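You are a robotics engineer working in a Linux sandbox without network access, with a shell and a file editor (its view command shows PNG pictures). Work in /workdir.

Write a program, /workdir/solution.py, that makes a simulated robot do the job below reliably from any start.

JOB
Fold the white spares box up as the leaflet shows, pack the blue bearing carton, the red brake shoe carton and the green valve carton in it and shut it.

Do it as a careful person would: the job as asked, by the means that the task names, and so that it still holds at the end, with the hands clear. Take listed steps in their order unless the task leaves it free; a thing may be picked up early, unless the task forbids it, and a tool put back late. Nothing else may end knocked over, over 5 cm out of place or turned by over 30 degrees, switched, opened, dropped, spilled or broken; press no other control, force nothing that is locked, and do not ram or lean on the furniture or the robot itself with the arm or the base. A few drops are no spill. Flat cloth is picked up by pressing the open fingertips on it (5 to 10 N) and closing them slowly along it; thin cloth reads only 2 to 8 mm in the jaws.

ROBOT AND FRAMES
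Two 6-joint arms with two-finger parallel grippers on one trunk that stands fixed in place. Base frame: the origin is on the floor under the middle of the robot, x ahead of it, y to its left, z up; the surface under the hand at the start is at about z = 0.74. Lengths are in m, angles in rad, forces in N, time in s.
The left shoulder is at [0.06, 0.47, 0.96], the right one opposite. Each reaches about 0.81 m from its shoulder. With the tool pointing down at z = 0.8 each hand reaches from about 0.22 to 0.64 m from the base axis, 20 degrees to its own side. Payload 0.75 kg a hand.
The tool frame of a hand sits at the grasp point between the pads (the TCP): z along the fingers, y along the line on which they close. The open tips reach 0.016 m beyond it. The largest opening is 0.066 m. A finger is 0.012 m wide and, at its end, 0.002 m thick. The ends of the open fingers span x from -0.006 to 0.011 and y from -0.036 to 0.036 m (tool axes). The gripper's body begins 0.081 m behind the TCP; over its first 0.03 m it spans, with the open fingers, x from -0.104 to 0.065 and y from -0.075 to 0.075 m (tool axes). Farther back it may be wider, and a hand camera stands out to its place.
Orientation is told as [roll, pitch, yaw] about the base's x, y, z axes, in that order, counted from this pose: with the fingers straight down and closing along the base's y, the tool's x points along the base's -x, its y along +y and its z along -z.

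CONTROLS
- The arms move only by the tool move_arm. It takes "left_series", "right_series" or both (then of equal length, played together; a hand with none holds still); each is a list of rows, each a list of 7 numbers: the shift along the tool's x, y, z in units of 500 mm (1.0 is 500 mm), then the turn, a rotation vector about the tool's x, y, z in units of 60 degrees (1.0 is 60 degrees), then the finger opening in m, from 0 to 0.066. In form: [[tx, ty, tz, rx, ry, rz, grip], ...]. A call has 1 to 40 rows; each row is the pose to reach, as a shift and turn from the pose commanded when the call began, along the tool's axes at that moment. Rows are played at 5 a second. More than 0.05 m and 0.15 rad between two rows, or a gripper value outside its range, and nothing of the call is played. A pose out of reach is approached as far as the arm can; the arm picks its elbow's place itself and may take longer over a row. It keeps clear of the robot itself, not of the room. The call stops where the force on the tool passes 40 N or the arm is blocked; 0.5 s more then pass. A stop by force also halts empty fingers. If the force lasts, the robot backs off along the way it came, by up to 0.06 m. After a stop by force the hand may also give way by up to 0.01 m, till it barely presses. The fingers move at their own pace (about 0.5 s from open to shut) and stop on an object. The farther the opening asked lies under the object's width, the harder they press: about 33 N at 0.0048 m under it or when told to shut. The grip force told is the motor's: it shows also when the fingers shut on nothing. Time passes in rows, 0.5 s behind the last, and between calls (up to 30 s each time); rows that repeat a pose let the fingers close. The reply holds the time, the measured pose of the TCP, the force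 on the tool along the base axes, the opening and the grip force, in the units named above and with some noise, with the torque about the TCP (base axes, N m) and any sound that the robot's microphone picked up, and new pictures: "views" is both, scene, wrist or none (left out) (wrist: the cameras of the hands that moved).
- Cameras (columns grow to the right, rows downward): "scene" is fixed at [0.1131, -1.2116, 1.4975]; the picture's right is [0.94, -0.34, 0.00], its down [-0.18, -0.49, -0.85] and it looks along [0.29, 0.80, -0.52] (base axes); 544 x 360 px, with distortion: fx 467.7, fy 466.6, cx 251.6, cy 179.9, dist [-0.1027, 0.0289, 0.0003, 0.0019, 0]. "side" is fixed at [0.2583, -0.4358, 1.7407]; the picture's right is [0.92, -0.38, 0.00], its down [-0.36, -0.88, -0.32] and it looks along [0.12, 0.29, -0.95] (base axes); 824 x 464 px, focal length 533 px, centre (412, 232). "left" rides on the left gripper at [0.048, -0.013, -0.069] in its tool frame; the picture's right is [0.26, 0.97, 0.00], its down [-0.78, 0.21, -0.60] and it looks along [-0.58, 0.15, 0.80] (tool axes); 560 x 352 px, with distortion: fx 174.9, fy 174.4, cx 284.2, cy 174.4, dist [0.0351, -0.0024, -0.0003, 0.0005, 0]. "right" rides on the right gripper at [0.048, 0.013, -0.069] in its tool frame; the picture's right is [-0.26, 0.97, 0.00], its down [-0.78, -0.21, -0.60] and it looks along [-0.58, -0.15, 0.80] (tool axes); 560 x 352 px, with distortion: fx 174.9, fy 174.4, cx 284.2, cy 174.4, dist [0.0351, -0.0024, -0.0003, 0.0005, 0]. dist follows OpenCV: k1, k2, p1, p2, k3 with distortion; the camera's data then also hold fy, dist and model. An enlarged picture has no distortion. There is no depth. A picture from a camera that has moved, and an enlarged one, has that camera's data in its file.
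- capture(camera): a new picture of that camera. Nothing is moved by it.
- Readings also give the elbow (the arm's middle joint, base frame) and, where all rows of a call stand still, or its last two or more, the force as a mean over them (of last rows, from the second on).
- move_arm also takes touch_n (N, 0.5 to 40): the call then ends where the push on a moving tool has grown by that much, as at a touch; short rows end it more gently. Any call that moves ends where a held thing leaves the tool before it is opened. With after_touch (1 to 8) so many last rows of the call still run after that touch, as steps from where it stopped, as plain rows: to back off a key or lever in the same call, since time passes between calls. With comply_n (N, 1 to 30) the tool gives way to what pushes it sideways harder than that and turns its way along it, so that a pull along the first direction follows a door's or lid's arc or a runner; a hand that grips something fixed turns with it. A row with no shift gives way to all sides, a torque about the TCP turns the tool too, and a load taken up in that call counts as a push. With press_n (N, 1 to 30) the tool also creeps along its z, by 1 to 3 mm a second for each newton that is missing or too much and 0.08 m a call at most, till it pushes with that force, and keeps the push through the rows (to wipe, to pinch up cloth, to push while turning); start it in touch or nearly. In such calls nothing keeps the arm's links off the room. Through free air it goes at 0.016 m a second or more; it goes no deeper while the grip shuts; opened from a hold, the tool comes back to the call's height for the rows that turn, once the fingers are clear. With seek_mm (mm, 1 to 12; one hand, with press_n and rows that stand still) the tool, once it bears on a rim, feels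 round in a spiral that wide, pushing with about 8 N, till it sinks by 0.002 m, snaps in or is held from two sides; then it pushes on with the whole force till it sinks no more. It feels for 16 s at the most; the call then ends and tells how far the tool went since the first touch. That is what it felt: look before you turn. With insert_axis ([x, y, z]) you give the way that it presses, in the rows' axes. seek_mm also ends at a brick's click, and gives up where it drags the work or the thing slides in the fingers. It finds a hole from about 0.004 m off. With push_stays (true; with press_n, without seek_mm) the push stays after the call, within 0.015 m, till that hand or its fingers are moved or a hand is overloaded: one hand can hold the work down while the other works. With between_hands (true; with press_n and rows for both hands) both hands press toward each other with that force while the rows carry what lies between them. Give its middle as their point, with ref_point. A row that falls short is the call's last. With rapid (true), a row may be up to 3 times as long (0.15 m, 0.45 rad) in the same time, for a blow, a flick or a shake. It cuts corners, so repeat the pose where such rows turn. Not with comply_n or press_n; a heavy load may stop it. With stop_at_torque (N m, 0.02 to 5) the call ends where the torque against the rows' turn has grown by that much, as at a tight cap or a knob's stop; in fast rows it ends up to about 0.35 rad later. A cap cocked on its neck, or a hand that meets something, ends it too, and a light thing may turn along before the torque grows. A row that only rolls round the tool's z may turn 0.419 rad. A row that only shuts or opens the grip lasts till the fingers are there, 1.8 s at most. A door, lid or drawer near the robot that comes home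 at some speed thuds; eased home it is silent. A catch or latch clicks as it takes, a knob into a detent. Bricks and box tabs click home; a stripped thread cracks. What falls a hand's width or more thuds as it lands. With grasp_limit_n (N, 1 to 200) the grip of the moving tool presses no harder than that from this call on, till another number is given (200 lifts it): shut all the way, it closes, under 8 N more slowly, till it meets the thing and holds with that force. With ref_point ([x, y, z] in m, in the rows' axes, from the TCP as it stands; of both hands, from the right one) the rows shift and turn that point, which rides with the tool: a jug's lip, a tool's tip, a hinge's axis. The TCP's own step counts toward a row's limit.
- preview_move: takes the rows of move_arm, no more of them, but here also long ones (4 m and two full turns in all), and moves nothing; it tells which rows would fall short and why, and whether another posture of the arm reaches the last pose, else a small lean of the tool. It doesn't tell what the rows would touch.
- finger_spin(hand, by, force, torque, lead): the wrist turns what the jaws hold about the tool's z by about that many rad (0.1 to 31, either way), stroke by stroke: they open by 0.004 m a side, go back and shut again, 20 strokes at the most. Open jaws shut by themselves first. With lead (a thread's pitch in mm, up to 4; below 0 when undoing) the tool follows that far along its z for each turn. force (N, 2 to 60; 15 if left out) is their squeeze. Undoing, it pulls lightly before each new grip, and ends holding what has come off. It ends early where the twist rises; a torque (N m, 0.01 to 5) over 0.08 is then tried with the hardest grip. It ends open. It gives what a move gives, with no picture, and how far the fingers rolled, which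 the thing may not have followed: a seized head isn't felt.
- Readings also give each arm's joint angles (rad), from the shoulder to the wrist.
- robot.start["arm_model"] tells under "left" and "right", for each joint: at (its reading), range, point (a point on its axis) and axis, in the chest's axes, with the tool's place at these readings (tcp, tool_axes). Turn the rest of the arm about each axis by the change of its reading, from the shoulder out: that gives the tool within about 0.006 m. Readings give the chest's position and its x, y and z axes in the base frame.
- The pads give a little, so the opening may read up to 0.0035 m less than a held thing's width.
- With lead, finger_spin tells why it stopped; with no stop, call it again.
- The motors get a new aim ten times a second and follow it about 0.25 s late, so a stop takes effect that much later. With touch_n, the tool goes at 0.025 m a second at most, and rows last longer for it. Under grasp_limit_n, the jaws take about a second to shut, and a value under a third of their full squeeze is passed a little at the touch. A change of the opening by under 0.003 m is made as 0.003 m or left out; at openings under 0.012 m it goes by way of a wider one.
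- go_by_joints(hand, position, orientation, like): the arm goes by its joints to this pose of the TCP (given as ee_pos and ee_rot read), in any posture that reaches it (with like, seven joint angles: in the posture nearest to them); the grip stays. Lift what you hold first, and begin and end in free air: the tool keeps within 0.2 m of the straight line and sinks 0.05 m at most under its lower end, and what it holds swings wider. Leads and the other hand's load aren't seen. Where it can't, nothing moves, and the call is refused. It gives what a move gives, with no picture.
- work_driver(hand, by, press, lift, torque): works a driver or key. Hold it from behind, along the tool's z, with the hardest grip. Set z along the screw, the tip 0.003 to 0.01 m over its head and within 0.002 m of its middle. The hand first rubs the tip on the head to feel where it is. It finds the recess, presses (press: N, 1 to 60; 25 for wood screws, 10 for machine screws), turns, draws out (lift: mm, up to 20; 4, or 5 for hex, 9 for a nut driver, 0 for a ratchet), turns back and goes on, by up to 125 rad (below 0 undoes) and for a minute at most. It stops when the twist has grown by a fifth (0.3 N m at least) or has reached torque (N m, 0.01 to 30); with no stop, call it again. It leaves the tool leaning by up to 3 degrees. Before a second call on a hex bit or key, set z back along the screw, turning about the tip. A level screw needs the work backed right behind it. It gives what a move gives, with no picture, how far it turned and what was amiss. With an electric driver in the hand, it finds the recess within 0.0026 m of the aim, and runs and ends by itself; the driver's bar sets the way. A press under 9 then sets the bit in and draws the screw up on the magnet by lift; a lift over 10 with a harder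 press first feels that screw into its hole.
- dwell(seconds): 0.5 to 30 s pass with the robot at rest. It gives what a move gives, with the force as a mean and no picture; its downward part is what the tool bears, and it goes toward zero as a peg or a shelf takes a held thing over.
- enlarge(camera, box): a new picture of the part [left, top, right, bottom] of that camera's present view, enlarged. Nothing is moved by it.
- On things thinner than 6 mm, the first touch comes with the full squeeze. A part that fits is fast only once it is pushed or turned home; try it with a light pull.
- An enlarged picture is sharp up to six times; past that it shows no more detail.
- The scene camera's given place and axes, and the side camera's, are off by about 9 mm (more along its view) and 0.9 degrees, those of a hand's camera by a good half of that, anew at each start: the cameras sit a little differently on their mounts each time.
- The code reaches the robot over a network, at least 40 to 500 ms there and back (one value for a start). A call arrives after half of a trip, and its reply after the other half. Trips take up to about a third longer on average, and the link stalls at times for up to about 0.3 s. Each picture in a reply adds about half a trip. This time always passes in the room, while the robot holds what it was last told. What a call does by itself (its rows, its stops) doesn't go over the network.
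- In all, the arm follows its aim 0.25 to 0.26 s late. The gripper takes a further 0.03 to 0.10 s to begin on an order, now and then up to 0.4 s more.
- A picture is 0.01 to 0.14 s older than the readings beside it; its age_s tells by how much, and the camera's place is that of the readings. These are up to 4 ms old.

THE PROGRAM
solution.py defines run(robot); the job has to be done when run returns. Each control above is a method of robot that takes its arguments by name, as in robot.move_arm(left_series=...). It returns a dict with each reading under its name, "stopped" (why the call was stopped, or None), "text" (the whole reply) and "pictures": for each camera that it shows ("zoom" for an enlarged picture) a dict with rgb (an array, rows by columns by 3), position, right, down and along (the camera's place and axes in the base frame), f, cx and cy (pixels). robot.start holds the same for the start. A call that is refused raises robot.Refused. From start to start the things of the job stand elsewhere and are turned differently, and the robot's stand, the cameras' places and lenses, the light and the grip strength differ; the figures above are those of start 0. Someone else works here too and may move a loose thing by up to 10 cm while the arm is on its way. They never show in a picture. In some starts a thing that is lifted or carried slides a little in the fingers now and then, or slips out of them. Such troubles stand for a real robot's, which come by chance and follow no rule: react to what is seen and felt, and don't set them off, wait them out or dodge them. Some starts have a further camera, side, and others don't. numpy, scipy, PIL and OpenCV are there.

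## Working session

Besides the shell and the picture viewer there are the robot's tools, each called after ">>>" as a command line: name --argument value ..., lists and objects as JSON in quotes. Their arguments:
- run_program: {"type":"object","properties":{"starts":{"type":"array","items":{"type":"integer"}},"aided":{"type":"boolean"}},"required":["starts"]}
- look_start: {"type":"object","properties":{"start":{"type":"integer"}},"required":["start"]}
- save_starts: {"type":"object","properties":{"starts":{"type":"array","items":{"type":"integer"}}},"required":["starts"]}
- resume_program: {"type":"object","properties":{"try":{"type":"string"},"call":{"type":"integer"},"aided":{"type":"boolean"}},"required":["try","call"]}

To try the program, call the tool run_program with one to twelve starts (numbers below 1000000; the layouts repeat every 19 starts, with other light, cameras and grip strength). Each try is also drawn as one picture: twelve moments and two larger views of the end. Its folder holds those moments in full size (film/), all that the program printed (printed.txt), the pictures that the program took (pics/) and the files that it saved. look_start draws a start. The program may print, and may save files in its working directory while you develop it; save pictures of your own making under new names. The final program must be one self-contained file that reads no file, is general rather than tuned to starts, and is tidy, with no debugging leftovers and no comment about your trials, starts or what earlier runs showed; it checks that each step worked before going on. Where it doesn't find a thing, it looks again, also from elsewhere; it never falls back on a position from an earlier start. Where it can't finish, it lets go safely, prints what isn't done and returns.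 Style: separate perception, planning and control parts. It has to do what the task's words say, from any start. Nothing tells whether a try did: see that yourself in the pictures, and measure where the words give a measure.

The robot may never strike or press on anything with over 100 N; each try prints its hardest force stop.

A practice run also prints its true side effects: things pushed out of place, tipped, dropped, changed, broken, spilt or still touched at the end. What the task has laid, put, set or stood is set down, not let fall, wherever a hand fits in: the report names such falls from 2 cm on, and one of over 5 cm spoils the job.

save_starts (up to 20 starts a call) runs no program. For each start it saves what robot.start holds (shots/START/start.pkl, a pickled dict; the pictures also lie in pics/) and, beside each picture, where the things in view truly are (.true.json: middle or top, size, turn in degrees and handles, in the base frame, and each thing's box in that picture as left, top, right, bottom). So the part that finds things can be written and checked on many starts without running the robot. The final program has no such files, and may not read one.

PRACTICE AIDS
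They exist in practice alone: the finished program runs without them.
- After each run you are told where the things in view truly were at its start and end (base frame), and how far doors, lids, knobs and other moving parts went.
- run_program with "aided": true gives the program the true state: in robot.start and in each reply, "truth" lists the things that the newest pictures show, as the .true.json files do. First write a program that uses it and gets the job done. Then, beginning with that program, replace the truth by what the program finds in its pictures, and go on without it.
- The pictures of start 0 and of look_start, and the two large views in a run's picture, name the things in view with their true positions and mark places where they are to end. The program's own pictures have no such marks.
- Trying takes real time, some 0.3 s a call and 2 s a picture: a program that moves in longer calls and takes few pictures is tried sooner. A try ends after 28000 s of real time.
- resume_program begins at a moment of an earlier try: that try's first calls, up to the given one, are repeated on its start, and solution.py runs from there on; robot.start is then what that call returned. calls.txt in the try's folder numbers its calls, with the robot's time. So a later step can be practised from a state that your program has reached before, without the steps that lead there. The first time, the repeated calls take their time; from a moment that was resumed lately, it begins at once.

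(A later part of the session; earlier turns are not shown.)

```bash
cd /workdir && cat src/b_model.py src/c_percept.py
```

```text
# ======================================================================================
# The box and the cartons
# ======================================================================================
# Box frame: origin on the table under the middle of the base, y toward the front wall, z up.
# The "near" side is that of negative x. Panels are drawn as they lie in the flat blank, in mm.

CARD = 2.7 * MM
RIM = 56 * MM


class Panel:
    """A stiff panel: its parent, a point on its crease, the way it extends from there, its outline."""

    def __init__(self, parent, crease, outward, outline):
        self.parent = parent
        self.crease = np.array([*np.multiply(crease, MM), CARD / 2])
        self.outward = np.array([*outward, 0.0])
        self.outline = np.array([[x * MM, y * MM, CARD / 2] for x, y in outline])
        if np.sum(cross(self.outline, np.roll(self.outline, -1, 0))[:, 2]) < 0:
            self.outline = self.outline[::-1]
        self.length = np.max((self.outline - self.crease) @ self.outward)

    def frame(self, aside=0.0):
        """Crease frame in the flat blank: x outward, z up, moved along the box's x or y by `aside`."""
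        along = cross(EZ, self.outward)
        return pose(self.crease + aside * abs(along), np.column_stack([self.outward, along, EZ]))


def make_panels():
    def mirrored(half):
        return half + [(-x, y) for x, y in half[::-1]]

    panels = {
        "base": Panel(None, (0, 0), (0, 1), mirrored([(101.5, -81.5), (101.5, 81.5)])),
        "front": Panel("base", (0, 81.5), (0, 1), mirrored([(102.2, 81.5), (102.2, 134.5)])),
        "top": Panel("front", (0, 134.5), (0, 1), mirrored([(98, 134.5), (98, 141.3)])),
        "inner": Panel("top", (0, 141.3), (0, 1), mirrored([(98, 141.3), (95.2, 191)])),
        "back": Panel("base", (0, -81.5), (0, -1), mirrored([(100.7, -134.9), (100.7, -81.5)])),
        "lid": Panel("back", (0, -134.9), (0, -1), mirrored([(97.2, -287.7), (97.2, -134.9)])),
        "flap": Panel("lid", (0, -287.7), (0, -1), mirrored([(80.7, -332.3), (92, -287.7)])),
    }
    side = [(101.5, -78.4), (153.5, -78.4), (153.5, 78.4), (101.5, 78.4)]
    ear = [(104, 78.3), (151.5, 78.3), (151.5, 117.5), (141.7, 137), (104, 137)]
    wing = [(97.2, -140.5), (105.2, -141.8), (113.9, -147.2), (123, -157.7), (132.4, -171.8), (141.6, -189.6),
            (141.6, -262.7), (97.2, -280.3)]
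    for name, s in (("near", -1), ("far", 1)):
        panels[name + " side"] = Panel("base", (101.5 * s, 0), (s, 0), [(x * s, y) for x, y in side])
        for end, e in (("front", 1), ("back", -1)):
            panels[f"{name} {end} ear"] = Panel(name + " side", (128 * s, 78.3 * e), (0, e),
                                                [(x * s, y * e) for x, y in ear])
        panels[name + " wing"] = Panel("lid", (97.2 * s, -226), (s, 0), [(x * s, y) for x, y in wing])
    return panels


PANELS = make_panels()


def lineage(name):
    """A panel and those that it hangs on."""
    return [name] + (lineage(PANELS[name].parent) if PANELS[name].parent else [])


def folded(name, angles):
    """The motion that takes a panel from the flat blank to its place at these crease angles."""
    panel = PANELS[name]
    if panel.parent is None:
        return np.eye(4)
    return folded(panel.parent, angles) @ turn_about(panel.crease, cross(panel.outward, EZ) * angles.get(name, 0.0))


def slope(name, angles):
    """How far a panel has turned in all, where its crease and those it hangs on are parallel."""
    return sum(angles[each] for each in lineage(name))


def rest_angle(bend):
    """Where a crease springs back to from a bend that was held for a while."""
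    return 0.63 * (bend - 7.5 * DEG)


CARTONS = {"green": (0.055, 0.040, 0.018), "blue": (0.060, 0.045, 0.018), "red": (0.075, 0.045, 0.018)}


class Carton:
    """A carton as it rests: the pose of the middle of its underside, and its size along that pose's axes."""

    def __init__(self, x, y, yaw, size):
        self.pose, self.size = pose([x, y, TABLE], rot(EZ * yaw)), np.array(size)
        self.spot = self.pose[:3, 3]
        self.corners = apply(self.pose, np.array(list(itertools.product((-0.5, 0.5), (-0.5, 0.5), (0, 1)))) * size)


# ======================================================================================
# Perception
# ======================================================================================

WOOD_TINT = 0.63
CAMERA_PLAY = np.array([0.4 * MM] * 3 + [0.12 * DEG] * 3)
CELL = 3 * MM
GRID = np.stack(np.meshgrid(np.arange(0.0, 0.85, CELL), np.arange(-0.8, 0.6, CELL), [TABLE], indexing="ij"), -1)[:, :, 0]


def disc(radius):
    return cv2.getStructuringElement(cv2.MORPH_ELLIPSE, (2 * radius + 1,) * 2)


def cells(points):
    """Column and row in the table's grid."""
    return ((points - GRID[0, 0]) / CELL)[..., 1::-1]


def white_of(picture):
    """The colour that a camera gives to white card, from a picture that shows some."""
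    rgb = cv2.blur(np.float32(picture["rgb"]), (5, 5)).reshape(-1, 3)
    rgb = rgb[rgb.max(1) < 248]
    white = np.median(rgb[rgb.min(1) >= np.percentile(rgb.min(1), 94)], 0)
    return white / white.mean()


class View:
    """A picture of a hand camera, with the camera's pose and the joint readings that go with it."""

    def __init__(self, picture, white, chain, q):
        self.lens, self.q = picture, q
        self.pose = self.reckoned = chain.camera_pose(q, chain.errors)
        self.rgb = np.float32(picture["rgb"] / white)
        smooth = cv2.GaussianBlur(self.rgb, (0, 0), 1.0)
        level = np.percentile(smooth.max(2), 90)
        self.rgb, self.smooth = self.rgb / level, smooth / level
        self.white = self.rgb[..., 2] - WOOD_TINT * self.rgb[..., 0]
        dark = cv2.morphologyEx(np.uint8(self.smooth.max(2) < 0.3), cv2.MORPH_OPEN, disc(3))
        self.clear = np.float32(1 - cv2.dilate(dark, disc(3)))

    def project(self, points, camera=None):
        """Pixels of points; those that the lens does not take in come to lie far outside the picture."""
        camera, lens = self.pose if camera is None else camera, self.lens
        local = (points - camera[:3, 3]) @ camera[:3, :3]
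        x, y = (local[..., i] / np.maximum(local[..., 2], 1e-4) for i in (0, 1))
        k1, k2, p1, p2, k3 = lens.get("dist", np.zeros(5))
        r2 = np.minimum(x * x + y * y, 4.0)
        gain = 1 + r2 * (k1 + r2 * (k2 + r2 * k3))
        x, y = x * gain + 2 * p1 * x * y + p2 * (r2 + 2 * x * x), y * gain + 2 * p2 * x * y + p1 * (r2 + 2 * y * y)
        pixels = np.stack([lens["cx"] + lens["f"] * x, lens["cy"] + lens.get("fy", lens["f"]) * y], -1) - 0.5
        return np.where(r2[..., None] < 4.0, pixels, -999.0)

    def flatten(self, image, height=0.0):
        """An image laid onto the table's grid, as if all that it shows lay at this height."""
        return pick(image, self.project(GRID + height * EZ))


def pick(image, pixels):
    """Values of an image at a two-dimensional array of pixels; zero outside it."""
    if not pixels.size:
        return np.zeros(pixels.shape[:2], np.float32)
    return cv2.remap(np.float32(image), np.float32(pixels), None, cv2.INTER_LINEAR)


def panel_features():
    """Bounding planes of every panel, which of them are cut edges, and points spread along all edges."""
    planes = np.tile([0.0, 0.0, 1.0, -9.0], (len(PANELS), 10, 1))
    cut, samples = np.zeros(planes.shape[:2], bool), []
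    for index, (name, panel) in enumerate(PANELS.items()):
        hinged = [other for other in PANELS.values() if other.parent == name or (other is panel and panel.parent)]
        planes[index, :2] = [0, 0, 1, -CARD], [0, 0, -1, 0]
        for side, (a, b) in enumerate(zip(panel.outline, np.roll(panel.outline, -1, 0)), 2):
            length, tangent = np.linalg.norm(b - a), unit(b - a)
            normal = cross(tangent, EZ)
            planes[index, side] = [*normal, -normal @ a]
            cut[index, side] = not any(abs(([a, b] - other.crease) @ other.outward).max() < MM for other in hinged)
            for run in np.linspace(3 * MM, length - 3 * MM, int(length / (7 * MM))):
                for face in (-1, 1, 0) if cut[index, side] else (-1, 1):
                    samples.append([index, face, *(a + run * tangent + face * CARD / 2 * EZ), *tangent])
    return planes, cut, np.array(samples)


class Shape:
    """The box at a given pose and given crease angles."""

    PLANES, CUT, SAMPLES = panel_features()
    CARRIES = {name: np.array([name in lineage(other) for other in PANELS]) for name in PANELS}

    def __init__(self, place, angles):
        self.pose, self.angles = place, angles
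        self.frames = np.array([place @ folded(name, angles) for name in PANELS])

    def bent(self, angles):
        return Shape(self.pose, {**self.angles, **angles})

    def corners(self):
        return [apply(frame, panel.outline) for frame, panel in zip(self.frames, PANELS.values())]

    def height(self):
        return np.vstack(self.corners())[:, 2].max() - TABLE

    def cast(self, eye, points):
        """For the rays from the eye through the points: whether they meet a white face, and at what share of the way."""
        normals = self.PLANES[..., :3] @ self.frames[:, :3, :3].transpose(0, 2, 1)
        height = np.einsum("psi,pi->ps", normals, eye - self.frames[:, :3, 3]) + self.PLANES[..., 3]
        rays = np.float32(points - eye).T
        white, nearest = np.zeros(len(points), bool), np.full(len(points), np.inf, np.float32)
        for normal, above, cut in zip(np.float32(normals), np.float32(height), self.CUT):
            rate = normal @ rays + np.float32(1e-12)
            share = -above[:, None] / rate
            entries = np.where(rate < 0, share, 0)
            entry = entries.max(0)
            hit = (entry < np.where(rate < 0, np.inf, share).min(0)) & (entry < nearest)
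            nearest[hit], white[hit] = entry[hit], ~cut[entries[:, hit].argmax(0)]
        return white, nearest


class Edges:
    """The edges of a shape that a view should show: steps from white card to something else, and dark cuts on white."""

    PROBES = np.array([-3.5, -0.4, 0.4, 3.5])
    TAPS = np.arange(-8, 9) / 2
    STEP = np.float32(-TAPS * np.exp(-TAPS ** 2 / 4) / 3.9)[None]
    LINE = np.float32((TAPS ** 2 / 2 - 1) * np.exp(-TAPS ** 2 / 4) / 3.4)[None]

    def __init__(self, shape, view, panels):
        self.view, eye = view, view.pose[:3, 3]
        samples = shape.SAMPLES[panels[shape.SAMPLES[:, 0].astype(int)]]
        panel, frames = samples[:, 0].astype(int), shape.frames[samples[:, 0].astype(int)]
        point = np.einsum("nij,nj->ni", frames[:, :3, :3], samples[:, 2:5]) + frames[:, :3, 3]
        tangent = np.einsum("nij,nj->ni", frames[:, :3, :3], samples[:, 5:])
        across = cross(tangent, point - eye)
        across /= np.linalg.norm(across, axis=1, keepdims=True)
        pixel = view.project(point)
        along = view.project(point + MM * tangent) - pixel
        normal = along[:, ::-1] * [1, -1] / (np.linalg.norm(along, axis=1, keepdims=True) + 1e-9)
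        scale = np.sum((view.project(point + MM * across) - pixel) * normal, 1) / MM
        keep = np.flatnonzero(pick(view.clear, pixel[:, None] + normal[:, None] * self.PROBES[:, None]).min(1) > 0.9)
        probes = point[keep, None] + (across[keep] / scale[keep, None])[:, None] * self.PROBES[:, None]
        white, share = (part.reshape(-1, 4) for part in shape.cast(eye, probes.reshape(-1, 3)))
        pattern = white @ [8, 4, 2, 1]
        usable = np.where(samples[keep, 1] == 0, pattern == 9, (pattern == 12) | (pattern == 3))
        usable &= share[:, 1:3].min(1) > 0.975
        keep, self.sign = keep[usable], (1 * white[:, 0] - white[:, 3])[usable]
        self.panel, self.point, self.pixel, self.normal = panel[keep], point[keep], pixel[keep], normal[keep]
        self.gradient = across[keep] * scale[keep, None]

    def match(self, reach):
        """How many pixels off each edge is found, and how distinct it is, from 0 to 1."""
        if not len(self.point):
            return np.zeros(0), np.zeros(0)
        offsets = np.arange(-reach - 4, reach + 4.1, 0.5)
        pixels = self.pixel[:, None] + self.normal[:, None] * offsets[:, None]
        profile, window = pick(self.view.white, pixels), np.ones((1, 11), np.uint8)
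        step = self.sign[:, None] * cv2.filter2D(profile, -1, self.STEP)
        line = 2 * cv2.filter2D(profile, -1, self.LINE - self.LINE.mean())
        contrast = np.where(self.sign[:, None] == 0, line, step) * cv2.erode(pick(self.view.clear, pixels), window[:, :5])
        level = np.maximum(cv2.dilate(profile, window), 0.09)
        contrast, level, offsets = contrast[:, 8:-8], level[:, 8:-8], offsets[8:-8]
        peaks = (contrast[:, 1:-1] >= contrast[:, :-2]) & (contrast[:, 1:-1] > contrast[:, 2:])
        merit = peaks * (contrast / np.sqrt(level) * (1 - 0.4 * abs(offsets) / reach))[:, 1:-1]
        rows, best = np.arange(len(merit)), merit.argmax(1) + 1
        before, peak, after = (contrast[rows, best + i] for i in (-1, 0, 1))
        fine = 0.25 * (after - before) / np.maximum(2 * peak - before - after, 1e-6)
        return offsets[best] + np.clip(fine, -0.25, 0.25), (merit.max(1) > 0) * np.clip(peak / level[rows, best] * 5 - 1, 0, 1)

    def found(self):
        return self.match(2.0)[1]


EVERY_PANEL = np.ones(len(PANELS), bool)


def carried_by(names):
    """Which panels turn with any of these."""
    return np.any([Shape.CARRIES[name] for name in names] + [~EVERY_PANEL], 0)


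def refine(shape, views, reaches, place_spread, angle_spread, camera_spread, panels=EVERY_PANEL):
    """Fit the box's place and crease angles, and the poses of the views, to the edges that the views show.

    The spreads tell how far each may be off. Gives the new shape and the last normal matrix; views change in place.
    """
    names = list(angle_spread)
    spread = np.r_[place_spread, list(angle_spread.values()), np.tile(camera_spread, len(views))]
    moved, first = np.zeros(len(spread)), 3 + len(names)
    for reach in reaches:
        rows, misses, trust = [], [], []
        for number, view in enumerate(views):
            edges = Edges(shape, view, panels)
            row = np.zeros((len(edges.point), len(spread)))
            row[:, :2] = edges.gradient[:, :2]
            row[:, 2] = cross(edges.point - shape.pose[:3, 3], edges.gradient)[:, 2]
            for column, name in enumerate(names, 3):
                crease = shape.frames[list(PANELS).index(name)] @ PANELS[name].frame()
                turn = -cross(edges.point - crease[:3, 3], edges.gradient) @ crease[:3, 1]
                row[:, column] = turn * shape.CARRIES[name][edges.panel]
            row[:, first + 6 * number:][:, :6] = -np.c_[edges.gradient, cross(edges.point - view.pose[:3, 3], edges.gradient)]
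            miss, distinct = edges.match(reach)
            rows, misses, trust = rows + [row], misses + [miss], trust + [distinct]
        rows, misses, trust = np.vstack(rows), np.concatenate(misses), np.concatenate(trust)
        step = np.zeros(len(spread))
        for noise in np.geomspace(reach, max(0.6, reach / 6), 6):
            weights = trust / (noise ** 2 + (misses - rows @ step) ** 2) / 3
            normal = rows.T @ (rows * weights[:, None])
            step = np.linalg.solve(normal + np.diag(spread ** -2.0), rows.T @ (weights * misses) - moved / spread ** 2)
        moved += step
        shape = Shape(nudged(shape.pose, np.r_[step[:2], 0, 0, 0, step[2]]),
                      {**shape.angles, **{name: shape.angles[name] + change for name, change in zip(names, step[3:])}})
        for view, change in zip(views, step[first:].reshape(-1, 6)):
            view.pose = nudged(view.pose, change)
    return shape, normal


def support(shape, views, panels=EVERY_PANEL):
    """How many of the shape's edge points the views bear out, and how many they should."""
    found = np.concatenate([Edges(shape, view, panels).found() for view in views])
    return found.sum(), len(found)


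def search_table(shape, views):
    """The shape moved to where on the whole table its silhouette fits the views best."""
    maps = [view.flatten(np.clip((view.smooth[..., 2] / (view.smooth[..., 0] + 0.02) - 0.83) / 0.08, -1, 1) * view.clear *
                         np.clip(view.smooth[..., 0] / 0.7, 0, 1)) for view in views]
    middle = np.round(cells(shape.pose[:3, 3])).astype(int)
    half, best = int(0.39 / CELL), (-np.inf, shape.pose)
    for yaw in np.arange(-60, 61, 3) * DEG:
        place = pose(GRID[middle[1], middle[0]], rot(EZ * yaw))
        corners, score = Shape(place, shape.angles).corners(), 0
        for view, evidence in zip(views, maps):
            eye, inside = view.pose[:3, 3], np.zeros((2 * half + 1,) * 2, np.uint8)
            for points in corners:
                shadow = eye + (points - eye) * (eye[2] - TABLE) / np.maximum(eye[2] - points[:, 2:], 0.03)
                cv2.fillConvexPoly(inside, np.int32(np.round(cells(shadow) - middle + half)), 1)
            score = score + cv2.filter2D(evidence, -1, np.float32(3.0 * inside - 2.0 * cv2.dilate(inside, disc(6))),
                                         borderType=cv2.BORDER_CONSTANT)
        row, column = np.unravel_index(score.argmax(), score.shape)
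        if score.max() > best[0]:
            best = score.max(), pose(GRID[row, column], place[:3, :3])
    return Shape(best[1], shape.angles)


def track(shape, views, outcomes):
    """The shape fitted to the views, after work that may have left the creases at any of these sets of angles."""
    moving = carried_by(outcomes[0])
    for view in views:
        view.pose = view.reckoned
    shape = refine(shape, views, (16, 12, 8, 5, 3), [0.015, 0.015, 5 * DEG], {}, CAMERA_PLAY, ~moving)[0]

    def merit(candidate):
        found, expected = support(candidate, views, moving)
        return found / (expected + 10)

    shape = max(map(shape.bent, outcomes), key=merit)
    loose = {name: 1.5 * DEG for name, angle in shape.angles.items() if angle} | dict.fromkeys(outcomes[0], 4 * DEG)
    return refine(shape, views, (4, 3, 2), [5 * MM, 5 * MM, 2 * DEG], loose, CAMERA_PLAY)[0]


def fits(shape, views, share=0.7, least=50, panels=EVERY_PANEL):
    found, expected = support(shape, views, panels)
    return found >= max(least, share * expected)


def locate_camera(shape, view):
    """Pose of a view's camera in the box frame and the covariance of that pose, or None if the box does not fit."""
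    view = copy.copy(view)
    shape, normal = refine(shape, [view], (20, 16, 12, 8, 5, 3, 2), [1e-6] * 3, {}, [0.015] * 3 + [0.07] * 3)
    if not fits(shape, [view], 0.85):
        return None
    axes = np.kron(np.eye(2), shape.pose[:3, :3].T)
    return inverse(shape.pose) @ view.pose, axes @ np.linalg.inv(normal[3:, 3:] + 10 * np.eye(6)) @ axes.T


def find_fingertips(views, chain):
    """Pixels of the two open fingertips: the outermost points of what is dark in every view."""
    brightest = np.sort([view.rgb.max(2) for view in views], 0)[-2]
    fine = cv2.resize(brightest, None, fx=3, fy=3, interpolation=cv2.INTER_CUBIC)
    dark = (np.argwhere(fine < 0.55)[:, ::-1] - 1) / 3
    tips = []
    for corner in chain.TIP + chain.CORNERS:
        pixel, ahead = views[0].project(np.array([corner, corner + 0.01 * EZ]), chain.mount)
        near = dark[np.linalg.norm(dark - pixel, axis=1) < 30]
        if not len(near):
            raise Trouble("a fingertip does not show in its hand's camera")
        run = near @ unit(ahead - pixel)
        tips.append(near[run > run.max() - 0.8].mean(0) + 0.8 * unit(ahead - pixel))
    return np.array(tips)


def fit_arms(chains, sightings, place):
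    """Set the errors of both arms from sightings (hand, view, camera pose in the box frame, its covariance).

    Gives the box's pose and how badly each sighting fits.
    """
    whiteners = [np.linalg.inv(np.linalg.cholesky(covariance + np.diag(CAMERA_PLAY ** 2))) for *_, covariance in sightings]
    loads = [chains[hand].load(view.q) for hand, view, *_ in sightings]

    def unpack(x):
        return dict(zip(HANDS, x[3:].reshape(2, -1) * Chain.SPREAD)), nudged(place, np.r_[x[:2], 0, 0, 0, x[2]])

    def misfits(x):
        errors, box = unpack(x)
        return np.array([whitener @ pose_gap(seen, inverse(box) @ chains[hand].camera_pose(view.q, errors[hand], load))
                         for (hand, view, seen, _), whitener, load in zip(sightings, whiteners, loads)])

    x = least_squares(lambda x: np.r_[misfits(x).ravel(), x], np.zeros(3 + 2 * len(Chain.SPREAD)),
                      loss="soft_l1", f_scale=3, ftol=1e-4).x
    errors, box = unpack(x)
    for hand, chain in chains.items():
        chain.errors = errors[hand]
    return box, np.linalg.norm(misfits(x), axis=1)


def fit_tip(chain, views):
    """Set where the fingers end, from where the calibrated camera sees them."""
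    seen, camera = find_fingertips(views, chain), nudged(chain.mount, chain.errors[18:])
    chain.tip = least_squares(lambda tip: (views[0].project(tip + chain.CORNERS, camera) - seen).ravel(), chain.TIP).x


def coloured(view, colour):
    red, green, blue = view.smooth.transpose(2, 0, 1)
    pink = (0.36 * red + 0.54 * blue > green + 0.02) & (red > blue + 0.1)
    return np.uint8({"red": pink | (red > 1.6 * green + 0.04) & (green < 1.25 * blue + 0.02),
                     "green": green > 1.1 * np.maximum(red, blue) + 0.03,
                     "blue": blue > np.maximum(1.2 * red, 1.1 * green) + 0.04,
                     "wood": (abs(blue - WOOD_TINT * red) < 0.09 * red) & (abs(green - 0.8 * red) < 0.07 * red) & (red > 0.35),
                     }[colour])


def contents(view, place):
    """The cartons that a view from above shows in the box and those just beside it, each as if it lay flat."""
    local, inside, beside = apply(inverse(place), GRID), {}, {}
    near = (abs(local[..., 0]) < 0.14) & (local[..., 1] > -0.13) & (local[..., 1] < 0.2)
    for colour, size in CARTONS.items():
        shows = np.uint8((view.flatten(coloured(view, colour), size[2]) > 0.5) & near)
        shows = cv2.morphologyEx(cv2.morphologyEx(shows, cv2.MORPH_CLOSE, disc(5)), cv2.MORPH_OPEN, disc(1)) > 0
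        if shows.sum() * CELL ** 2 > 2e-4:
            (x, y), (length, width), turn = cv2.minAreaRect(np.float32(GRID[shows][:, :2]))
            carton = Carton(x, y, (turn + 90 * (width > length)) * DEG, size)
            within = np.all(abs(apply(inverse(place), carton.spot))[:2] < (0.095, 0.072))
            (inside if within else beside)[colour] = carton
    return inside, beside


def patches(view, colour):
    """Points over the table where the view shows a patch of this colour that could be a carton."""
    flat = np.uint8(view.flatten(coloured(view, colour), 0.015) > 0.5)
    _, _, stats, middles = cv2.connectedComponentsWithStats(cv2.morphologyEx(flat, cv2.MORPH_CLOSE, disc(2)))
    return [GRID[round(row), round(column)] + 0.015 * EZ for (column, row), area in zip(middles[1:], stats[1:, 4] * CELL ** 2)
            if 3e-4 < area < 8e-3]


def fit_carton(view, colour, near):
    """The carton whose outline matches the coloured patch at a point of an enlarged view, or None."""
    mask = cv2.morphologyEx(coloured(view, colour), cv2.MORPH_CLOSE, disc(3))
    middle = tuple(map(float, view.project(near)))
    pixel = np.linalg.norm(near - view.pose[:3, 3]) / view.lens["f"]
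    hulls = [cv2.convexHull(contour) for contour in cv2.findContours(mask, cv2.RETR_EXTERNAL, cv2.CHAIN_APPROX_SIMPLE)[0]]
    hulls = [hull for hull in hulls if cv2.pointPolygonTest(hull, middle, True) * pixel > -0.01]
    if not hulls:
        return None
    hull = max(hulls, key=cv2.contourArea)
    patch, pale = cv2.fillConvexPoly(np.zeros_like(mask), hull, 1) > 0, (view.white > 0.17) & (mask == 0)
    if pale[patch].mean() < 0.08:
        return None
    # Where fingers hide the carton or glare pales it, it may reach beyond the patch.
    veiled = cv2.morphologyEx(np.uint8(patch | pale | (view.clear == 0)), cv2.MORPH_OPEN, disc(4))
    beyond = cv2.distanceTransform(1 - veiled, cv2.DIST_L2, 5)
    directions = ray(np.arange(0, 360, 10) * DEG)
    extent = (hull[:, 0] @ directions).max(0)

    def misses(x, size):
        corners = view.project(Carton(*x, size).corners)
        spill = np.maximum(extent - (corners @ directions).max(0) + MM / pixel, 0)
        return pixel * np.r_[spill, pick(beyond, (2 * corners + corners[:, None]) / 3).ravel()]

    def slopes(x, size):
        return np.transpose([(misses(x + step, size) - misses(x - step, size)) / (2 * step.max())
                             for step in np.diag([0.4 * MM, 0.4 * MM, 0.01])])

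    a, b, c = CARTONS[colour]
    for size in (a, b, c), (a, c, b), (b, c, a):
        best = min((least_squares(misses, [*near[:2], yaw], slopes, x_scale=[1, 1, 30], args=(size,), max_nfev=20)
                    for yaw in np.arange(4) * np.pi / 4), key=lambda fit: fit.cost)
        if best.fun.max() < 4 * MM:
            carton = Carton(*best.x, size)
            whole = cv2.convexHull(np.float32(view.project(carton.corners)))
            return carton if cv2.contourArea(hull) > 0.6 * cv2.contourArea(whole) else None
    return None


def room_around(views, carton):
    """For each cell of the table's grid, how far it is from anything but bare table and this carton."""
    bare = np.uint8(np.any([view.flatten(coloured(view, "wood")) > 0.5 for view in views], 0))
    own = cv2.fillConvexPoly(np.zeros_like(bare), cv2.convexHull(np.int32(np.round(cells(carton.corners)))), 1)
    bare = cv2.morphologyEx(bare | cv2.dilate(own, disc(5)), cv2.MORPH_CLOSE, disc(2))
    return cv2.distanceTransform(bare, cv2.DIST_L2, 5) * CELL
```

```bash
cd /workdir && cat src/a_geom.py src/dev.py; cat tools/mock.py | head -80
```

```text
"""Fold the white spares box, pack the three cartons into it and shut it."""
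import contextlib
import copy
import itertools
import re

import cv2
import numpy as np
from scipy.optimize import least_squares

# ======================================================================================
# Geometry
# ======================================================================================

EX, EY, EZ = np.eye(3)
HANDS = ("left", "right")
MM = 0.001
DEG = np.pi / 180
OPEN = 0.066
TABLE = 0.74


class Trouble(Exception):
    """A step cannot be carried out."""


def unit(v):
    v = np.asarray(v, float)
    return v / np.linalg.norm(v)


def ray(angle):
    return np.array([np.cos(angle), np.sin(angle)])


def cross(a, b):
    return a[..., [1, 2, 0]] * b[..., [2, 0, 1]] - a[..., [2, 0, 1]] * b[..., [1, 2, 0]]


def rot(vector):
    """Rotation matrix of a rotation vector."""
    return cv2.Rodrigues(np.asarray(vector, float))[0]


def rotvec(matrix):
    skew = np.array([matrix[2, 1] - matrix[1, 2], matrix[0, 2] - matrix[2, 0], matrix[1, 0] - matrix[0, 1]]) / 2
    if np.trace(matrix) > 2.9999:
        return skew
    return cv2.Rodrigues(np.ascontiguousarray(matrix))[0].ravel()


def pose(position=(0, 0, 0), rotation=None):
    matrix = np.eye(4)
    matrix[:3, 3] = position
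    if rotation is not None:
        matrix[:3, :3] = rotation
    return matrix


def inverse(matrix):
    return pose(-matrix[:3, :3].T @ matrix[:3, 3], matrix[:3, :3].T)


def apply(matrix, points):
    return np.asarray(points, float) @ matrix[:3, :3].T + matrix[:3, 3]


def turn_about(point, vector):
    """The motion that turns by a rotation vector about a point."""
    rotation = rot(vector)
    return pose(point - rotation @ point, rotation)


def pose_gap(goal, now):
    """Shift and turn, along the outer axes, that lead from one pose to the other."""
    return np.concatenate([goal[:3, 3] - now[:3, 3], rotvec(goal[:3, :3] @ now[:3, :3].T)])


def nudged(matrix, gap):
    return pose(matrix[:3, 3] + gap[:3], rot(gap[3:]) @ matrix[:3, :3])


def orthonormal(matrix):
    u, _, v = np.linalg.svd(matrix)
    return u @ v


def tool_axes(along, closing):
    """Tool orientation from the direction of the fingers and, roughly, the line they close on."""
    z = unit(along)
    y = unit(closing - z * (z @ closing))
    return np.column_stack([cross(y, z), y, z])


def wrap(angle):
    return (angle + np.pi) % (2 * np.pi) - np.pi


class Chain:
    """Kinematics of one arm, both as its motors read and as it truly stands.

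    The true pose is that of the tip frame: tool axes, midway between the ends of the fingers.
    `errors` holds joint offsets, sag under gravity, the shift and turn of the foot, and the
    shift and turn of the camera on its mount.
    """

    JOINTS = [0, 1, 3, 4, 5, 6]
    TIP = np.array([0.0025, 0.0, 0.016])
    CORNERS = np.array([[0.0046, -0.0338, 0.0], [0.0046, 0.0338, 0.0]])
    SPREAD = np.r_[[0.04] * 6, [1e-6, 0.002, 0.004, 0.01, 0.01, 1e-6], [0.005] * 3, [0.01] * 3, [0.006] * 3, [0.01] * 3]

    def __init__(self, model, chest, mount):
        self.mount = mount
        self.rest = np.array(model["at"])[self.JOINTS]
        self.limits = np.array(model["range"])[self.JOINTS]
        self.points = apply(chest, np.array(model["point"])[self.JOINTS])
        self.axes = np.array([unit(chest[:3, :3] @ a) for a in np.array(model["axis"])[self.JOINTS]])
        self.tool = chest @ pose(model["tcp"], orthonormal(np.array(model["tool_axes"]).T))
        self.errors = np.zeros(len(self.SPREAD))
        self.tip = self.TIP.copy()

    def links(self, q):
        """Tool pose as read, with a point on each joint's axis and that axis."""
        rotation, shift = np.eye(3), np.zeros(3)
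        points, axes = np.empty((6, 3)), np.empty((6, 3))
        for j, change in enumerate(q - self.rest):
            points[j], axes[j] = rotation @ self.points[j] + shift, rotation @ self.axes[j]
            rotation = rotation @ rot(self.axes[j] * change)
            shift = points[j] - rotation @ self.points[j]
        return pose(shift, rotation) @ self.tool, points, axes

    def load(self, q):
        """Torque of gravity on each joint."""
        tool, points, axes = self.links(q)
        masses = ((0.8, (points[1] + points[2]) / 2, 2), (0.8, (points[2] + points[4]) / 2, 3),
                  (1.0, apply(tool, [0, 0, -0.12]), 6))
        torque = np.zeros(6)
        for mass, centre, borne_by in masses:
            lever = centre - points[:borne_by]
            torque[:borne_by] += 9.8 * mass * (axes[:borne_by, 1] * lever[:, 0] - axes[:borne_by, 0] * lever[:, 1])
        return torque

    def true_tool(self, q, errors, load=None):
        load = self.load(q) if load is None else load
        foot = pose(errors[12:15]) @ turn_about(self.points[0], errors[15:18])
        return foot @ self.links(q + errors[:6] + errors[6:12] * load)[0]

    def camera_pose(self, q, errors, load=None):
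        return self.true_tool(q, errors, load) @ nudged(self.mount, errors[18:])

    def tip_pose(self, q):
        return self.true_tool(q, self.errors) @ pose(self.tip)

    def solve(self, goal, q):
        """Joint readings near q at which the tip frame truly is at the goal, and the miss left."""
        for _ in range(25):
            now = self.tip_pose(q)
            gap = pose_gap(goal, now)
            miss = np.linalg.norm(gap[:3]) + 0.1 * np.linalg.norm(gap[3:])
            if miss < 1e-4:
                break
            _, points, axes = self.links(q)
            jacobian = np.vstack([cross(axes, now[:3, 3] - points).T, axes.T])
            step = np.linalg.solve(jacobian.T @ jacobian + 2e-5 * np.eye(6), jacobian.T @ gap)
            q = np.clip(q + step / max(1.0, abs(step).max() / 0.5), *self.limits.T)
        return q, miss


import pickle,builtins,time as _time
np.set_printoptions(suppress=True,linewidth=200)
def print(*a,**k):
    with open('out.txt','a') as f: builtins.print(*a,**k,file=f)
def dump(name,x):
    with open(name,'ab') as f: pickle.dump(x,f)
NAMES={'right back ear':'near back ear','right side':'near side','back wall':'back','right lid wing':'near wing','right front ear':'near front ear','lid':'lid','front wall':'front','left back ear':'far back ear','left side':'far side','left lid wing':'far wing','left front ear':'far front ear','inner wall':'inner','wall top':'top','lid flap':'flap'}
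short=lambda n: ''.join(w[0] for w in n.split()) if ' ' in n else n
_Rig=Rig
T0=_time.time()
class Rig(_Rig):
    quiet=False
    def __init__(s,robot):
        global RIG; RIG=s
        _Rig.__init__(s,robot); s.n=0; s.ang={}; s.B=np.eye(4); s.shown={}; s.things={}; s.npic=0
        s.truth(robot.start)
    def truth(s,r):
        T=r.get('truth') or []; A=[];W=[];b=None
        for t in T:
            s.things[t['name']]=t
            if t['name']=='white spares box': b=t; A.append(0); W.append(complex(*t['centre'][:2]))
            elif t['name'][17:] in NAMES: s.ang[NAMES[t['name'][17:]]]=t['now']*DEG
        PV={'back wall':-81.5j,'front wall':81.5j,'right side':-101.5,'left side':101.5}
        for t in T:
            if t['name'][17:] in PV: A.append(PV[t['name'][17:]]*MM); W.append(complex(*t['pivot'][:2]))
        if b:
            A=np.array(A);W=np.array(W); y0=(b['yaw']-180)*DEG
            yaw=wrap(y0+np.clip(wrap(np.angle(((W-W.mean())*np.conj(A-A.mean())).sum())-y0),-.5*DEG,.5*DEG)*(len(A)>2)); c=W.mean()-A.mean()*np.exp(1j*yaw)
            s.B=pose([c.real,c.imag,0.74],rot(EZ*yaw)); s.bs='box %.3f %.3f %.1f'%(c.real,c.imag,yaw/DEG)+(' tilt %s'%b['tilt'] if b['tilt'] else '')
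    def view(s,hand,part=None):
        v=_Rig.view(s,hand,part); v.id=(hand if part is None else 'zoom',s.npic-1); v.hand=hand; v.sense=s.arms[hand].sense; v.wh=s.arms[hand].white; return v
    def call(s,name,**kw):
        r=_Rig.call(s,name,**kw); s.n+=1; s.t=r.get('time',getattr(s,'t',0)); s.truth(r); o=[]; s.npic+=name in('capture','enlarge')
        for h,a in s.arms.items():
            if h+'_series' in kw and not s.quiet:
                Bi=inverse(BOX.pose if 'BOX' in globals() else s.B); f=lambda v:'(%s)'%' '.join('%.0f'%x for x in v)
                o+=[h[0]+f((Bi@a.tip)[:3,3]*1000),'e'+f(Bi[:3,:3]@(a.tip-a.wanted)[:3,3]*1000),'g%.1f/%.0f'%(a.opening*1000,a.squeeze)]+['F%.0f'%np.linalg.norm(a.force)]*int(np.linalg.norm(a.force)>22)
        if hasattr(s,'bs') and (np.abs(pose_gap(s.B,s.shown.get('B',np.eye(4)))*[1,1,1,0,0,.1]).max()>0.002 or 'tilt' in s.bs and r.get('truth')): o.append(s.bs); s.shown['B']=s.B
        for k,v in s.ang.items():
            if abs(v-s.shown.get(k,0))>1.4*DEG: o.append('%s %.0f'%(short(k),v/DEG)); s.shown[k]=v
        for k,t in s.things.items():
            if 'carton' in k and k.split()[0] in ('red','green','blue') and np.abs(np.array(t['centre'])-s.shown.get(k,0)).max()>0.0025:
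                o.append('%s %s %s%s'%(k.split()[0],t['centre'],t['yaw'],' tilt %s'%t['tilt'] if t.get('tilt') else '')); s.shown[k]=np.array(t['centre'])
        if r.get('stopped'): o.append('STOP '+r['stopped'][:110])
        o+=[k+str(r[k]) for k in r if 'out of reach' in k]+[l for l in r.get('text','').split('\n') if 'heard' in l]
        if o: print(s.n,'t%.0f'%s.t,*o)
        dump('log.pkl',dict(n=s.n,name=name,kw=kw,ang=dict(s.ang),B=s.B,wall=_time.time()-T0,cpu=_time.process_time(),arms={h:dict(aim=a.aim,wanted_q=a.wanted_q,q=a.q,sense=a.sense,push=a.push,grip=a.grip,trims=a.trims,white=a.white) for h,a in s.arms.items()},
            box=(BOX.pose,dict(BOX.angles)) if 'BOX' in globals() else None,reply={k:v for k,v in r.items() if k not in('pictures','truth')}))
        return r
def vrec(v): return dict(id=v.id,hand=v.hand,q=v.q,sense=v.sense,white=v.wh)
_fit_arms=fit_arms
def fit_arms(chains,sightings,place):
    box,m=_fit_arms(chains,sightings,place); g=pose_gap(box,RIG.B); RIG.gauge=box@inverse(RIG.B)
    print('CAL gauge',(g[:2]*1000).round(1),round(g[5]/DEG,2),[sum(s[0]==h for s in sightings) for h in HANDS],m.round(1))
    dump('sight.pkl',([(h,vrec(v),T,C) for h,v,T,C in sightings],place,RIG.B)); return box,m
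_calibrate=calibrate
def calibrate(rig):
    rig.quiet=True; sh=_calibrate(rig); rig.quiet=False
    for h,a in rig.arms.items(): print('CAL',h,'tip',(a.chain.tip*1000).round(1),'mount',(a.chain.errors[18:21]*1000).round(1),'joints',(a.chain.errors[:6]/DEG).round(1),'wall %.0f cpu %.0f'%(_time.time()-T0,_time.process_time()))
    dump('cal.pkl',({h:a.chain.__dict__ for h,a in rig.arms.items()},rig.gauge)); return sh
def perr(P):
    g=pose_gap(P,RIG.gauge@RIG.B); return 'err(%.1f %.1f %.1f)'%(g[0]*1000,g[1]*1000,g[5]/DEG) if RIG.ang else 'at(%.3f %.3f %.1f)'%(P[0,3],P[1,3],np.arctan2(P[1,0],P[0,0])/DEG)
_Box=Box
class Box(_Box):
    def __init__(s,*a):
        global BOX; _Box.__init__(s,*a); BOX=s
    def survey(s,worked=({},)):
        s.rig.quiet=True
        try: _Box.survey(s,worked)
        finally: s.rig.quiet=False
    def adopt(s,guess,views,worked=({},)):
        ok=_Box.adopt(s,guess,views,worked); R=s.rig
        dump('looks.pkl',dict(n=R.n,guess=(guess.pose,guess.angles),views=[vrec(v) for v in views],worked=worked,B=R.gauge@R.B,ang=dict(R.ang),out=(s.pose,s.angles),ok=ok))
        print(R.n,' LOOK',ok,'%d/%d'%support(s.shape,views),perr(s.pose),*['%s %.0f/%.0f'%(short(k),v/DEG,R.ang.get(k,0)/DEG) for k,v in s.angles.items() if k in worked[0] or R.ang and abs(v-R.ang.get(k,0))>3*DEG])
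        return ok
_fit_carton=fit_carton
def fit_carton(view,colour,near):
    c=_fit_carton(view,colour,near); t=[t for k,t in RIG.things.items() if k.startswith(colour) and 'carton' in k]
    dump('cartons.pkl',dict(n=RIG.n,view=vrec(view),colour=colour,near=near,t=t))
    print(RIG.n,' CARTON',colour,near.round(3)[:2],c and (c.size*1000,(apply(inverse(BOX.pose),c.spot)[:2]*1000).round())+(('err',((c.spot-apply(RIG.gauge,t[0]['centre']))[:2]*1000).round(1),round(float((np.arctan2(c.pose[1,0],c.pose[0,0])/DEG-t[0]['yaw']+90)%180-90))) if t else ()))
    return c
_contents=contents
def contents(view,place):
    c=_contents(view,place); dump('contents.pkl',dict(n=RIG.n,view=vrec(view),place=place))
    f=lambda v:(lambda L:'(%.0f %.0f %.0f)'%(L[0,3]*1000,L[1,3]*1000,np.arctan2(L[1,0],L[0,0])/DEG%180-90))(inverse(place)@v.pose)
    print(RIG.n,' INSIDE',*['%s %s'%(k,f(v)) for k,v in c[0].items()],*['by-%s %s'%(k[0],f(v)) for k,v in c[1].items()]); return c
def _wrap(name):
    f=getattr(Job,name)
    def g(s,*a):
        if 'RES' in globals():
            if not RES.get('on') and name!=RES['step']:
                if s.box is None: s.box=Box(s.rig,Shape(*RES['box']))
                s.place={'make_room':PACKING_PLACE,'turn_ears_in':EAR_PLACE}.get(name,s.place)
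                return
            RES['on']=True
        print('==',name,'call',s.rig.n,'wall %.0f cpu %.0f'%(_time.time()-T0,_time.process_time())); f(s,*a)
        if 'RES' in globals() and name==RES['last']: raise Trouble('practice ends')
    setattr(Job,name,g)
for _n in 'find_box raise_sides turn_ears_in raise_front make_room lock_front raise_lid pack shut'.split(): _wrap(_n)
_init=Rig.__init__
def _resumed(s,robot):
    if 'RES' not in globals(): return _init(s,robot)
    st=dict(RES['reply'],**robot.start); st.update(arm_model=RES['AM'],pictures={h:dict(position=[0,0,0],right=EX,down=EY,along=EZ) for h in HANDS}); robot.start.update(st)
    _init(s,robot); s.n=RES['n']; s.ang=RES['ang']; s.shown=dict(s.ang); s.B=RES['B']; s.gauge=RES['gauge']
    for h,a in s.arms.items(): a.chain.__dict__.update(RES['chains'][h]); a.__dict__.update(RES['arms'][h])
Rig.__init__=_resumed
"""kinematic dry run of the whole job: python3 tools/mock.py starts..."""
import sys,pickle,json,glob,os,numpy as np,traceback
from scipy.spatial.transform import Rotation as Rot
exec(''.join(open(f).read() for f in sorted(glob.glob('/workdir/src/[a-z]_*.py'))))
Arm.trim=lambda s:0
def survey(s,worked=({},)):
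    worked=worked[0]
    middle=np.clip(s.pose[:3,3],(0.37,-0.25,TABLE),(0.43,-0.08,TABLE)); height=max(0.15,np.vstack(s.shape.corners())[:,2].max()-TABLE+0.06)
    for o,r,l in s.LOOKOUTS[:2]: s.rig.move([PARKED['left']],[Way(pose(middle+[*o,height],rot(EZ*r*DEG)@rot(-EY*l*DEG)@DOWN),OPEN)]*2)
    n=next(iter(worked),None); a=s.angles.get(n,0)/DEG
    if 'top' in worked: s.expect(front=90,top=82,inner=98)
    elif n=='front' and a<45: s.expect(front=a+25)
    elif n and n not in('front','back'): s.expect(**{n:90 if 'ear' in n else 22 if a<19 else 78 if n=='inner' else 86})
Box.survey=survey; Box.confirm=Box.follow=lambda *a:0
Finder.glimpse=lambda s,c,*a:C[c]
def look_into(s,place):
    s.rig.move([PARKED["left"]]); s.rig.move(right=[Way(place @ pose([0.04, 0.015, 0.23], rot(EX * 8 * DEG) @ DOWN), OPEN)] * 2)
    return {k:apply(inverse(place),c.corners)[:,:2] for k,c in C.items() if abs(apply(inverse(place),c.spot)).max()<0.08}
Finder.look_into=look_into
Finder.room=lambda s,c:np.minimum(GRID[...,0]-0.25,0.1)
_pack=Packer.pack; _hs=handy_spot
def pack(s,colour,c): M.width=c.size[1]; _pack(s,colour,c); C[colour]=Carton(*apply(s.box.pose,[*BERTHS[colour],0])[:2],101*DEG,c.size)
Packer.pack=pack
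def handy_spot(room,c,*a):
    g=_hs(room,c,*a); M.after=c,g; return g
_shift=Packer.shift
def shift(s,colour,c,*a): _shift(s,colour,c,*a); C[colour]=Carton(*M.after[1][:2],np.arctan2(c.pose[1,0],c.pose[0,0]),c.size)
Packer.shift=shift
def attempt(s,a):
    try: a()
    except Trouble as t: raise RuntimeError(t)
Job.attempt=attempt
class Mock:
    class Refused(Exception): pass
    def __init__(s,st):
        s.start=st; s.now=dict(st); s.arms={h:Arm(h,st,st['pictures'][h]) for h in HANDS}; s.warn=set(); s.n=0
        for h,a in s.arms.items(): a.chain.tip=np.zeros(3)
    def move_arm(s,**kw):
        s.n+=1
        for h in HANDS:
            if h+'_series' not in kw: continue
            a=s.arms[h]; o=a.aim
            for r in kw[h+'_series']:
                a.aim=o@pose(np.array(r[:3])*.5,rot(np.array(r[3:6])*np.pi/3)); a.q,m=a.chain.solve(a.aim,a.q)
                if m>0.003 or abs(a.q[4])<0.15 or a.q[2]<0.4 or abs(a.q[5])>2.9:
                    w=(h,'/'.join(f.name for f in traceback.extract_stack()[2:-3] if f.name not in('repeat','attempt','<lambda>')))
                    if w not in s.warn: print('  mock:',*w,round(m,4),a.q.round(2)); s.warn.add(w)
            s.now[h+'_ee_pos']=a.aim[:3,3].tolist(); s.now[h+'_ee_rot']=Rot.from_matrix(a.aim[:3,:3]@DOWN).as_euler('xyz').tolist(); g=kw.get('grasp_limit_n',99)
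            s.now[h+'_joint angles']=np.insert(a.q,2,0).tolist(); s.now[h+'_opening']=s.width if g<50 and h=='left' else r[6]+(0.006 if g<50 else 0); s.now[h+'_grasp_force']=30; n=len(kw[h+'_series'])
        s.now['time']+=n*.2+.9; s.now['stopped']=None
        return dict(s.now)
    def __getattr__(s,n): return lambda **k: dict(s.now)
for k in sys.argv[1:] or ['0']:
    T={t['name']:t for f in glob.glob('/workdir/shots/%s/pics/*.true.json'%k) for t in json.load(open(f))['things']}; b=T['white spares box']
    calibrate=lambda rig: Shape(pose([*b['centre'][:2],TABLE],rot(EZ*(b['yaw']-180)*DEG)),FLAT)
    C={n.split()[0]:Carton(*t['centre'][:2],t['yaw']*DEG,CARTONS[n.split()[0]]) for n,t in T.items() if 'carton' in n and n.split()[0] in CARTONS}
    M=Mock(pickle.load(open('/workdir/shots/%s/start.pkl'%k,'rb')))
    try: run(M); print(k,'mock ok',round(M.now['time']),M.n)
    except Exception as e: print(k,'FAIL',repr(e),[(f.name,f.lineno) for f in traceback.extract_tb((e.__context__ or e).__traceback__)])
```

```bash
cd /workdir && ls -t exp runs | head -30; tail -45 solution.py | cut -c1-220; cat tools/ed.py; cat tools/res.py
```

```text
runs:
060_start201
059_start201
058_start206
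058_start210
058_start203
058_start207
058_start208
058_start202
058_start205
058_start211
058_start200
058_start204
058_start209
058_start201
057_start112
057_start28
057_start49
057_start41
057_start57
057_start70
057_start101
057_start56
057_start45
057_start44
057_start43
057_start39
056_start31
055_start21
054_start35
def contents(view,place):
    c=_contents(view,place); dump('contents.pkl',dict(n=RIG.n,view=vrec(view),place=place))
    f=lambda v:(lambda L:'(%.0f %.0f %.0f)'%(L[0,3]*1000,L[1,3]*1000,np.arctan2(L[1,0],L[0,0])/DEG%180-90))(inverse(place)@v.pose)
    print(RIG.n,' INSIDE',*['%s %s'%(k,f(v)) for k,v in c[0].items()],*['by-%s %s'%(k[0],f(v)) for k,v in c[1].items()]); return c
def _wrap(name):
    f=getattr(Job,name)
    def g(s,*a):
        if 'RES' in globals():
            if not RES.get('on') and name!=RES['step']:
                if s.box is None: s.box=Box(s.rig,Shape(*RES['box']))
                s.place={'make_room':PACKING_PLACE,'turn_ears_in':EAR_PLACE}.get(name,s.place)
                return
            RES['on']=True
        print('==',name,'call',s.rig.n,'wall %.0f cpu %.0f'%(_time.time()-T0,_time.process_time())); f(s,*a)
        if 'RES' in globals() and name==RES['last']: raise Trouble('practice ends')
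    setattr(Job,name,g)
for _n in 'find_box raise_sides turn_ears_in raise_front make_room lock_front raise_lid pack shut'.split(): _wrap(_n)
_init=Rig.__init__
def _resumed(s,robot):
    if 'RES' not in globals(): return _init(s,robot)
    st=dict(RES['reply'],**robot.start); st.update(arm_model=RES['AM'],pictures={h:dict(position=[0,0,0],right=EX,down=EY,along=EZ) for h in HANDS}); robot.start.update(st)
    _init(s,robot); s.n=RES['n']; s.ang=RES['ang']; s.shown=dict(s.ang); s.B=RES['B']; s.gauge=RES['gauge']
    for h,a in s.arms.items(): a.chain.__dict__.update(RES['chains'][h]); a.__dict__.update(RES['arms'][h])
Rig.__init__=_resumed

import base64
RES=pickle.loads(base64.b64decode(b'gASVGiEAAAAAAAB9lCiMAW6US2SMBG5hbWWUjAhtb3ZlX2FybZSMA2FuZ5R9lCiMBWZyb250lEc/bJhxA7dh9YwJbmVhciBzaWRllEc/4orZSGjphYwObmVhciBmcm9udCBlYXKURz9smHEDt2H1jAN0b3CUR79cmHEDt2H1jAVpbm5lcpRHP1yY

def exp(job):
    rig=job.rig; f=Folder(job.box,'near side',-0.03); T=44*DEG
    pin=np.array([-f.inset,CARD/2+2*MM*np.sin(T)]); span=f.arm.opening
    def state(tag): print('##',tag,rig.bs,'ns %.0f'%(rig.ang['near side']/DEG),rig.things['white spares box']['centre'])
    state('hover'); rig.view('right',[140,40,420,216])
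    f.go([f.way(pin+f.AWAY,T,OPEN)]); state('away')
    def stuck(): return rig.things['white spares box']['centre'][2]>0.745
    if not stuck(): return
    f.go([f.way(pin,T,OPEN,None,(0,-8))]+[f.way(pin,t*DEG,OPEN,None,(0,-8)) for t in (30,15,0)]+[f.way(pin,0,0.04,None,(0,-8))],step=0.008); state('pried'); rig.view('right',[140,40,420,216])
    f.go([f.way(pin+f.AWAY,0,OPEN)],step=0.008); state('away2')
    if not stuck(): return
    f.go([f.way(pin,0,0.035,None,(0,-8))]*2+[f.way(np.array([0.03,CARD/2])-0.035*ray(t*DEG),t*DEG,0.035,None,(0,-10)) for t in (-10,-20,-30)],step=0.008); state('lever')
    f.go([f.way(np.array([0.03,CARD/2])-s*ray(-30*DEG),-30*DEG,s,None,(0,-10)) for s in (0.045,0.055,0.066)]); state('spread')
    f.go([f.way(pin+[0,0.06],0,OPEN)],step=0.008); state('away3')
def rs(s): exp(s); raise Trouble('end')
Job.raise_sides=rs
Rig.let_go=lambda s:None
import re
def sub(f,a,b,n=1):
    p='/workdir/src/'+f; s=open(p).read()
    assert s.count(a)>=1,(f,a)
    if n==1: assert s.count(a)==1,(f,a,s.count(a))
    open(p,'w').write(s.replace(a,b))
def block(f,start,end,new):
    p='/workdir/src/'+f; s=open(p).read(); i=s.index(start); j=s.index(end,i+1) if end else len(s)
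    open(p,'w').write(s[:i]+new+s[j:])
"python3 tools/res.py runs/xxx call step [last]: writes src/res.py with the controller's state at that call"
import sys,pickle,base64,logs,os,glob
d=sys.argv[1].rstrip('/'); L=[e for e in logs.read(d) if e['n']<=int(sys.argv[2])]; e=dict(L[-1]); k=d.split('start')[-1]
e['reply']=[x for x in L if 'left_ee_pos' in x['reply']][-1]['reply']; del e['kw']
c=[f for f in sorted(glob.glob('/workdir/runs/*_start%s/cal.pkl'%k)) if f.split('/')[-2]<=d.split('/')[-1]][-1]
e['chains'],e['gauge']=pickle.load(open(c,'rb')); e['AM']=pickle.load(open('/workdir/shots/0/start.pkl','rb'))['arm_model']
e['step']=sys.argv[3]; e['last']=(sys.argv[4:] or [''])[0]
open('/workdir/src/res.py','w').write('\nimport base64\nRES=pickle.loads(base64.b64decode(%r))\n'%base64.b64encode(pickle.dumps(e)))
```

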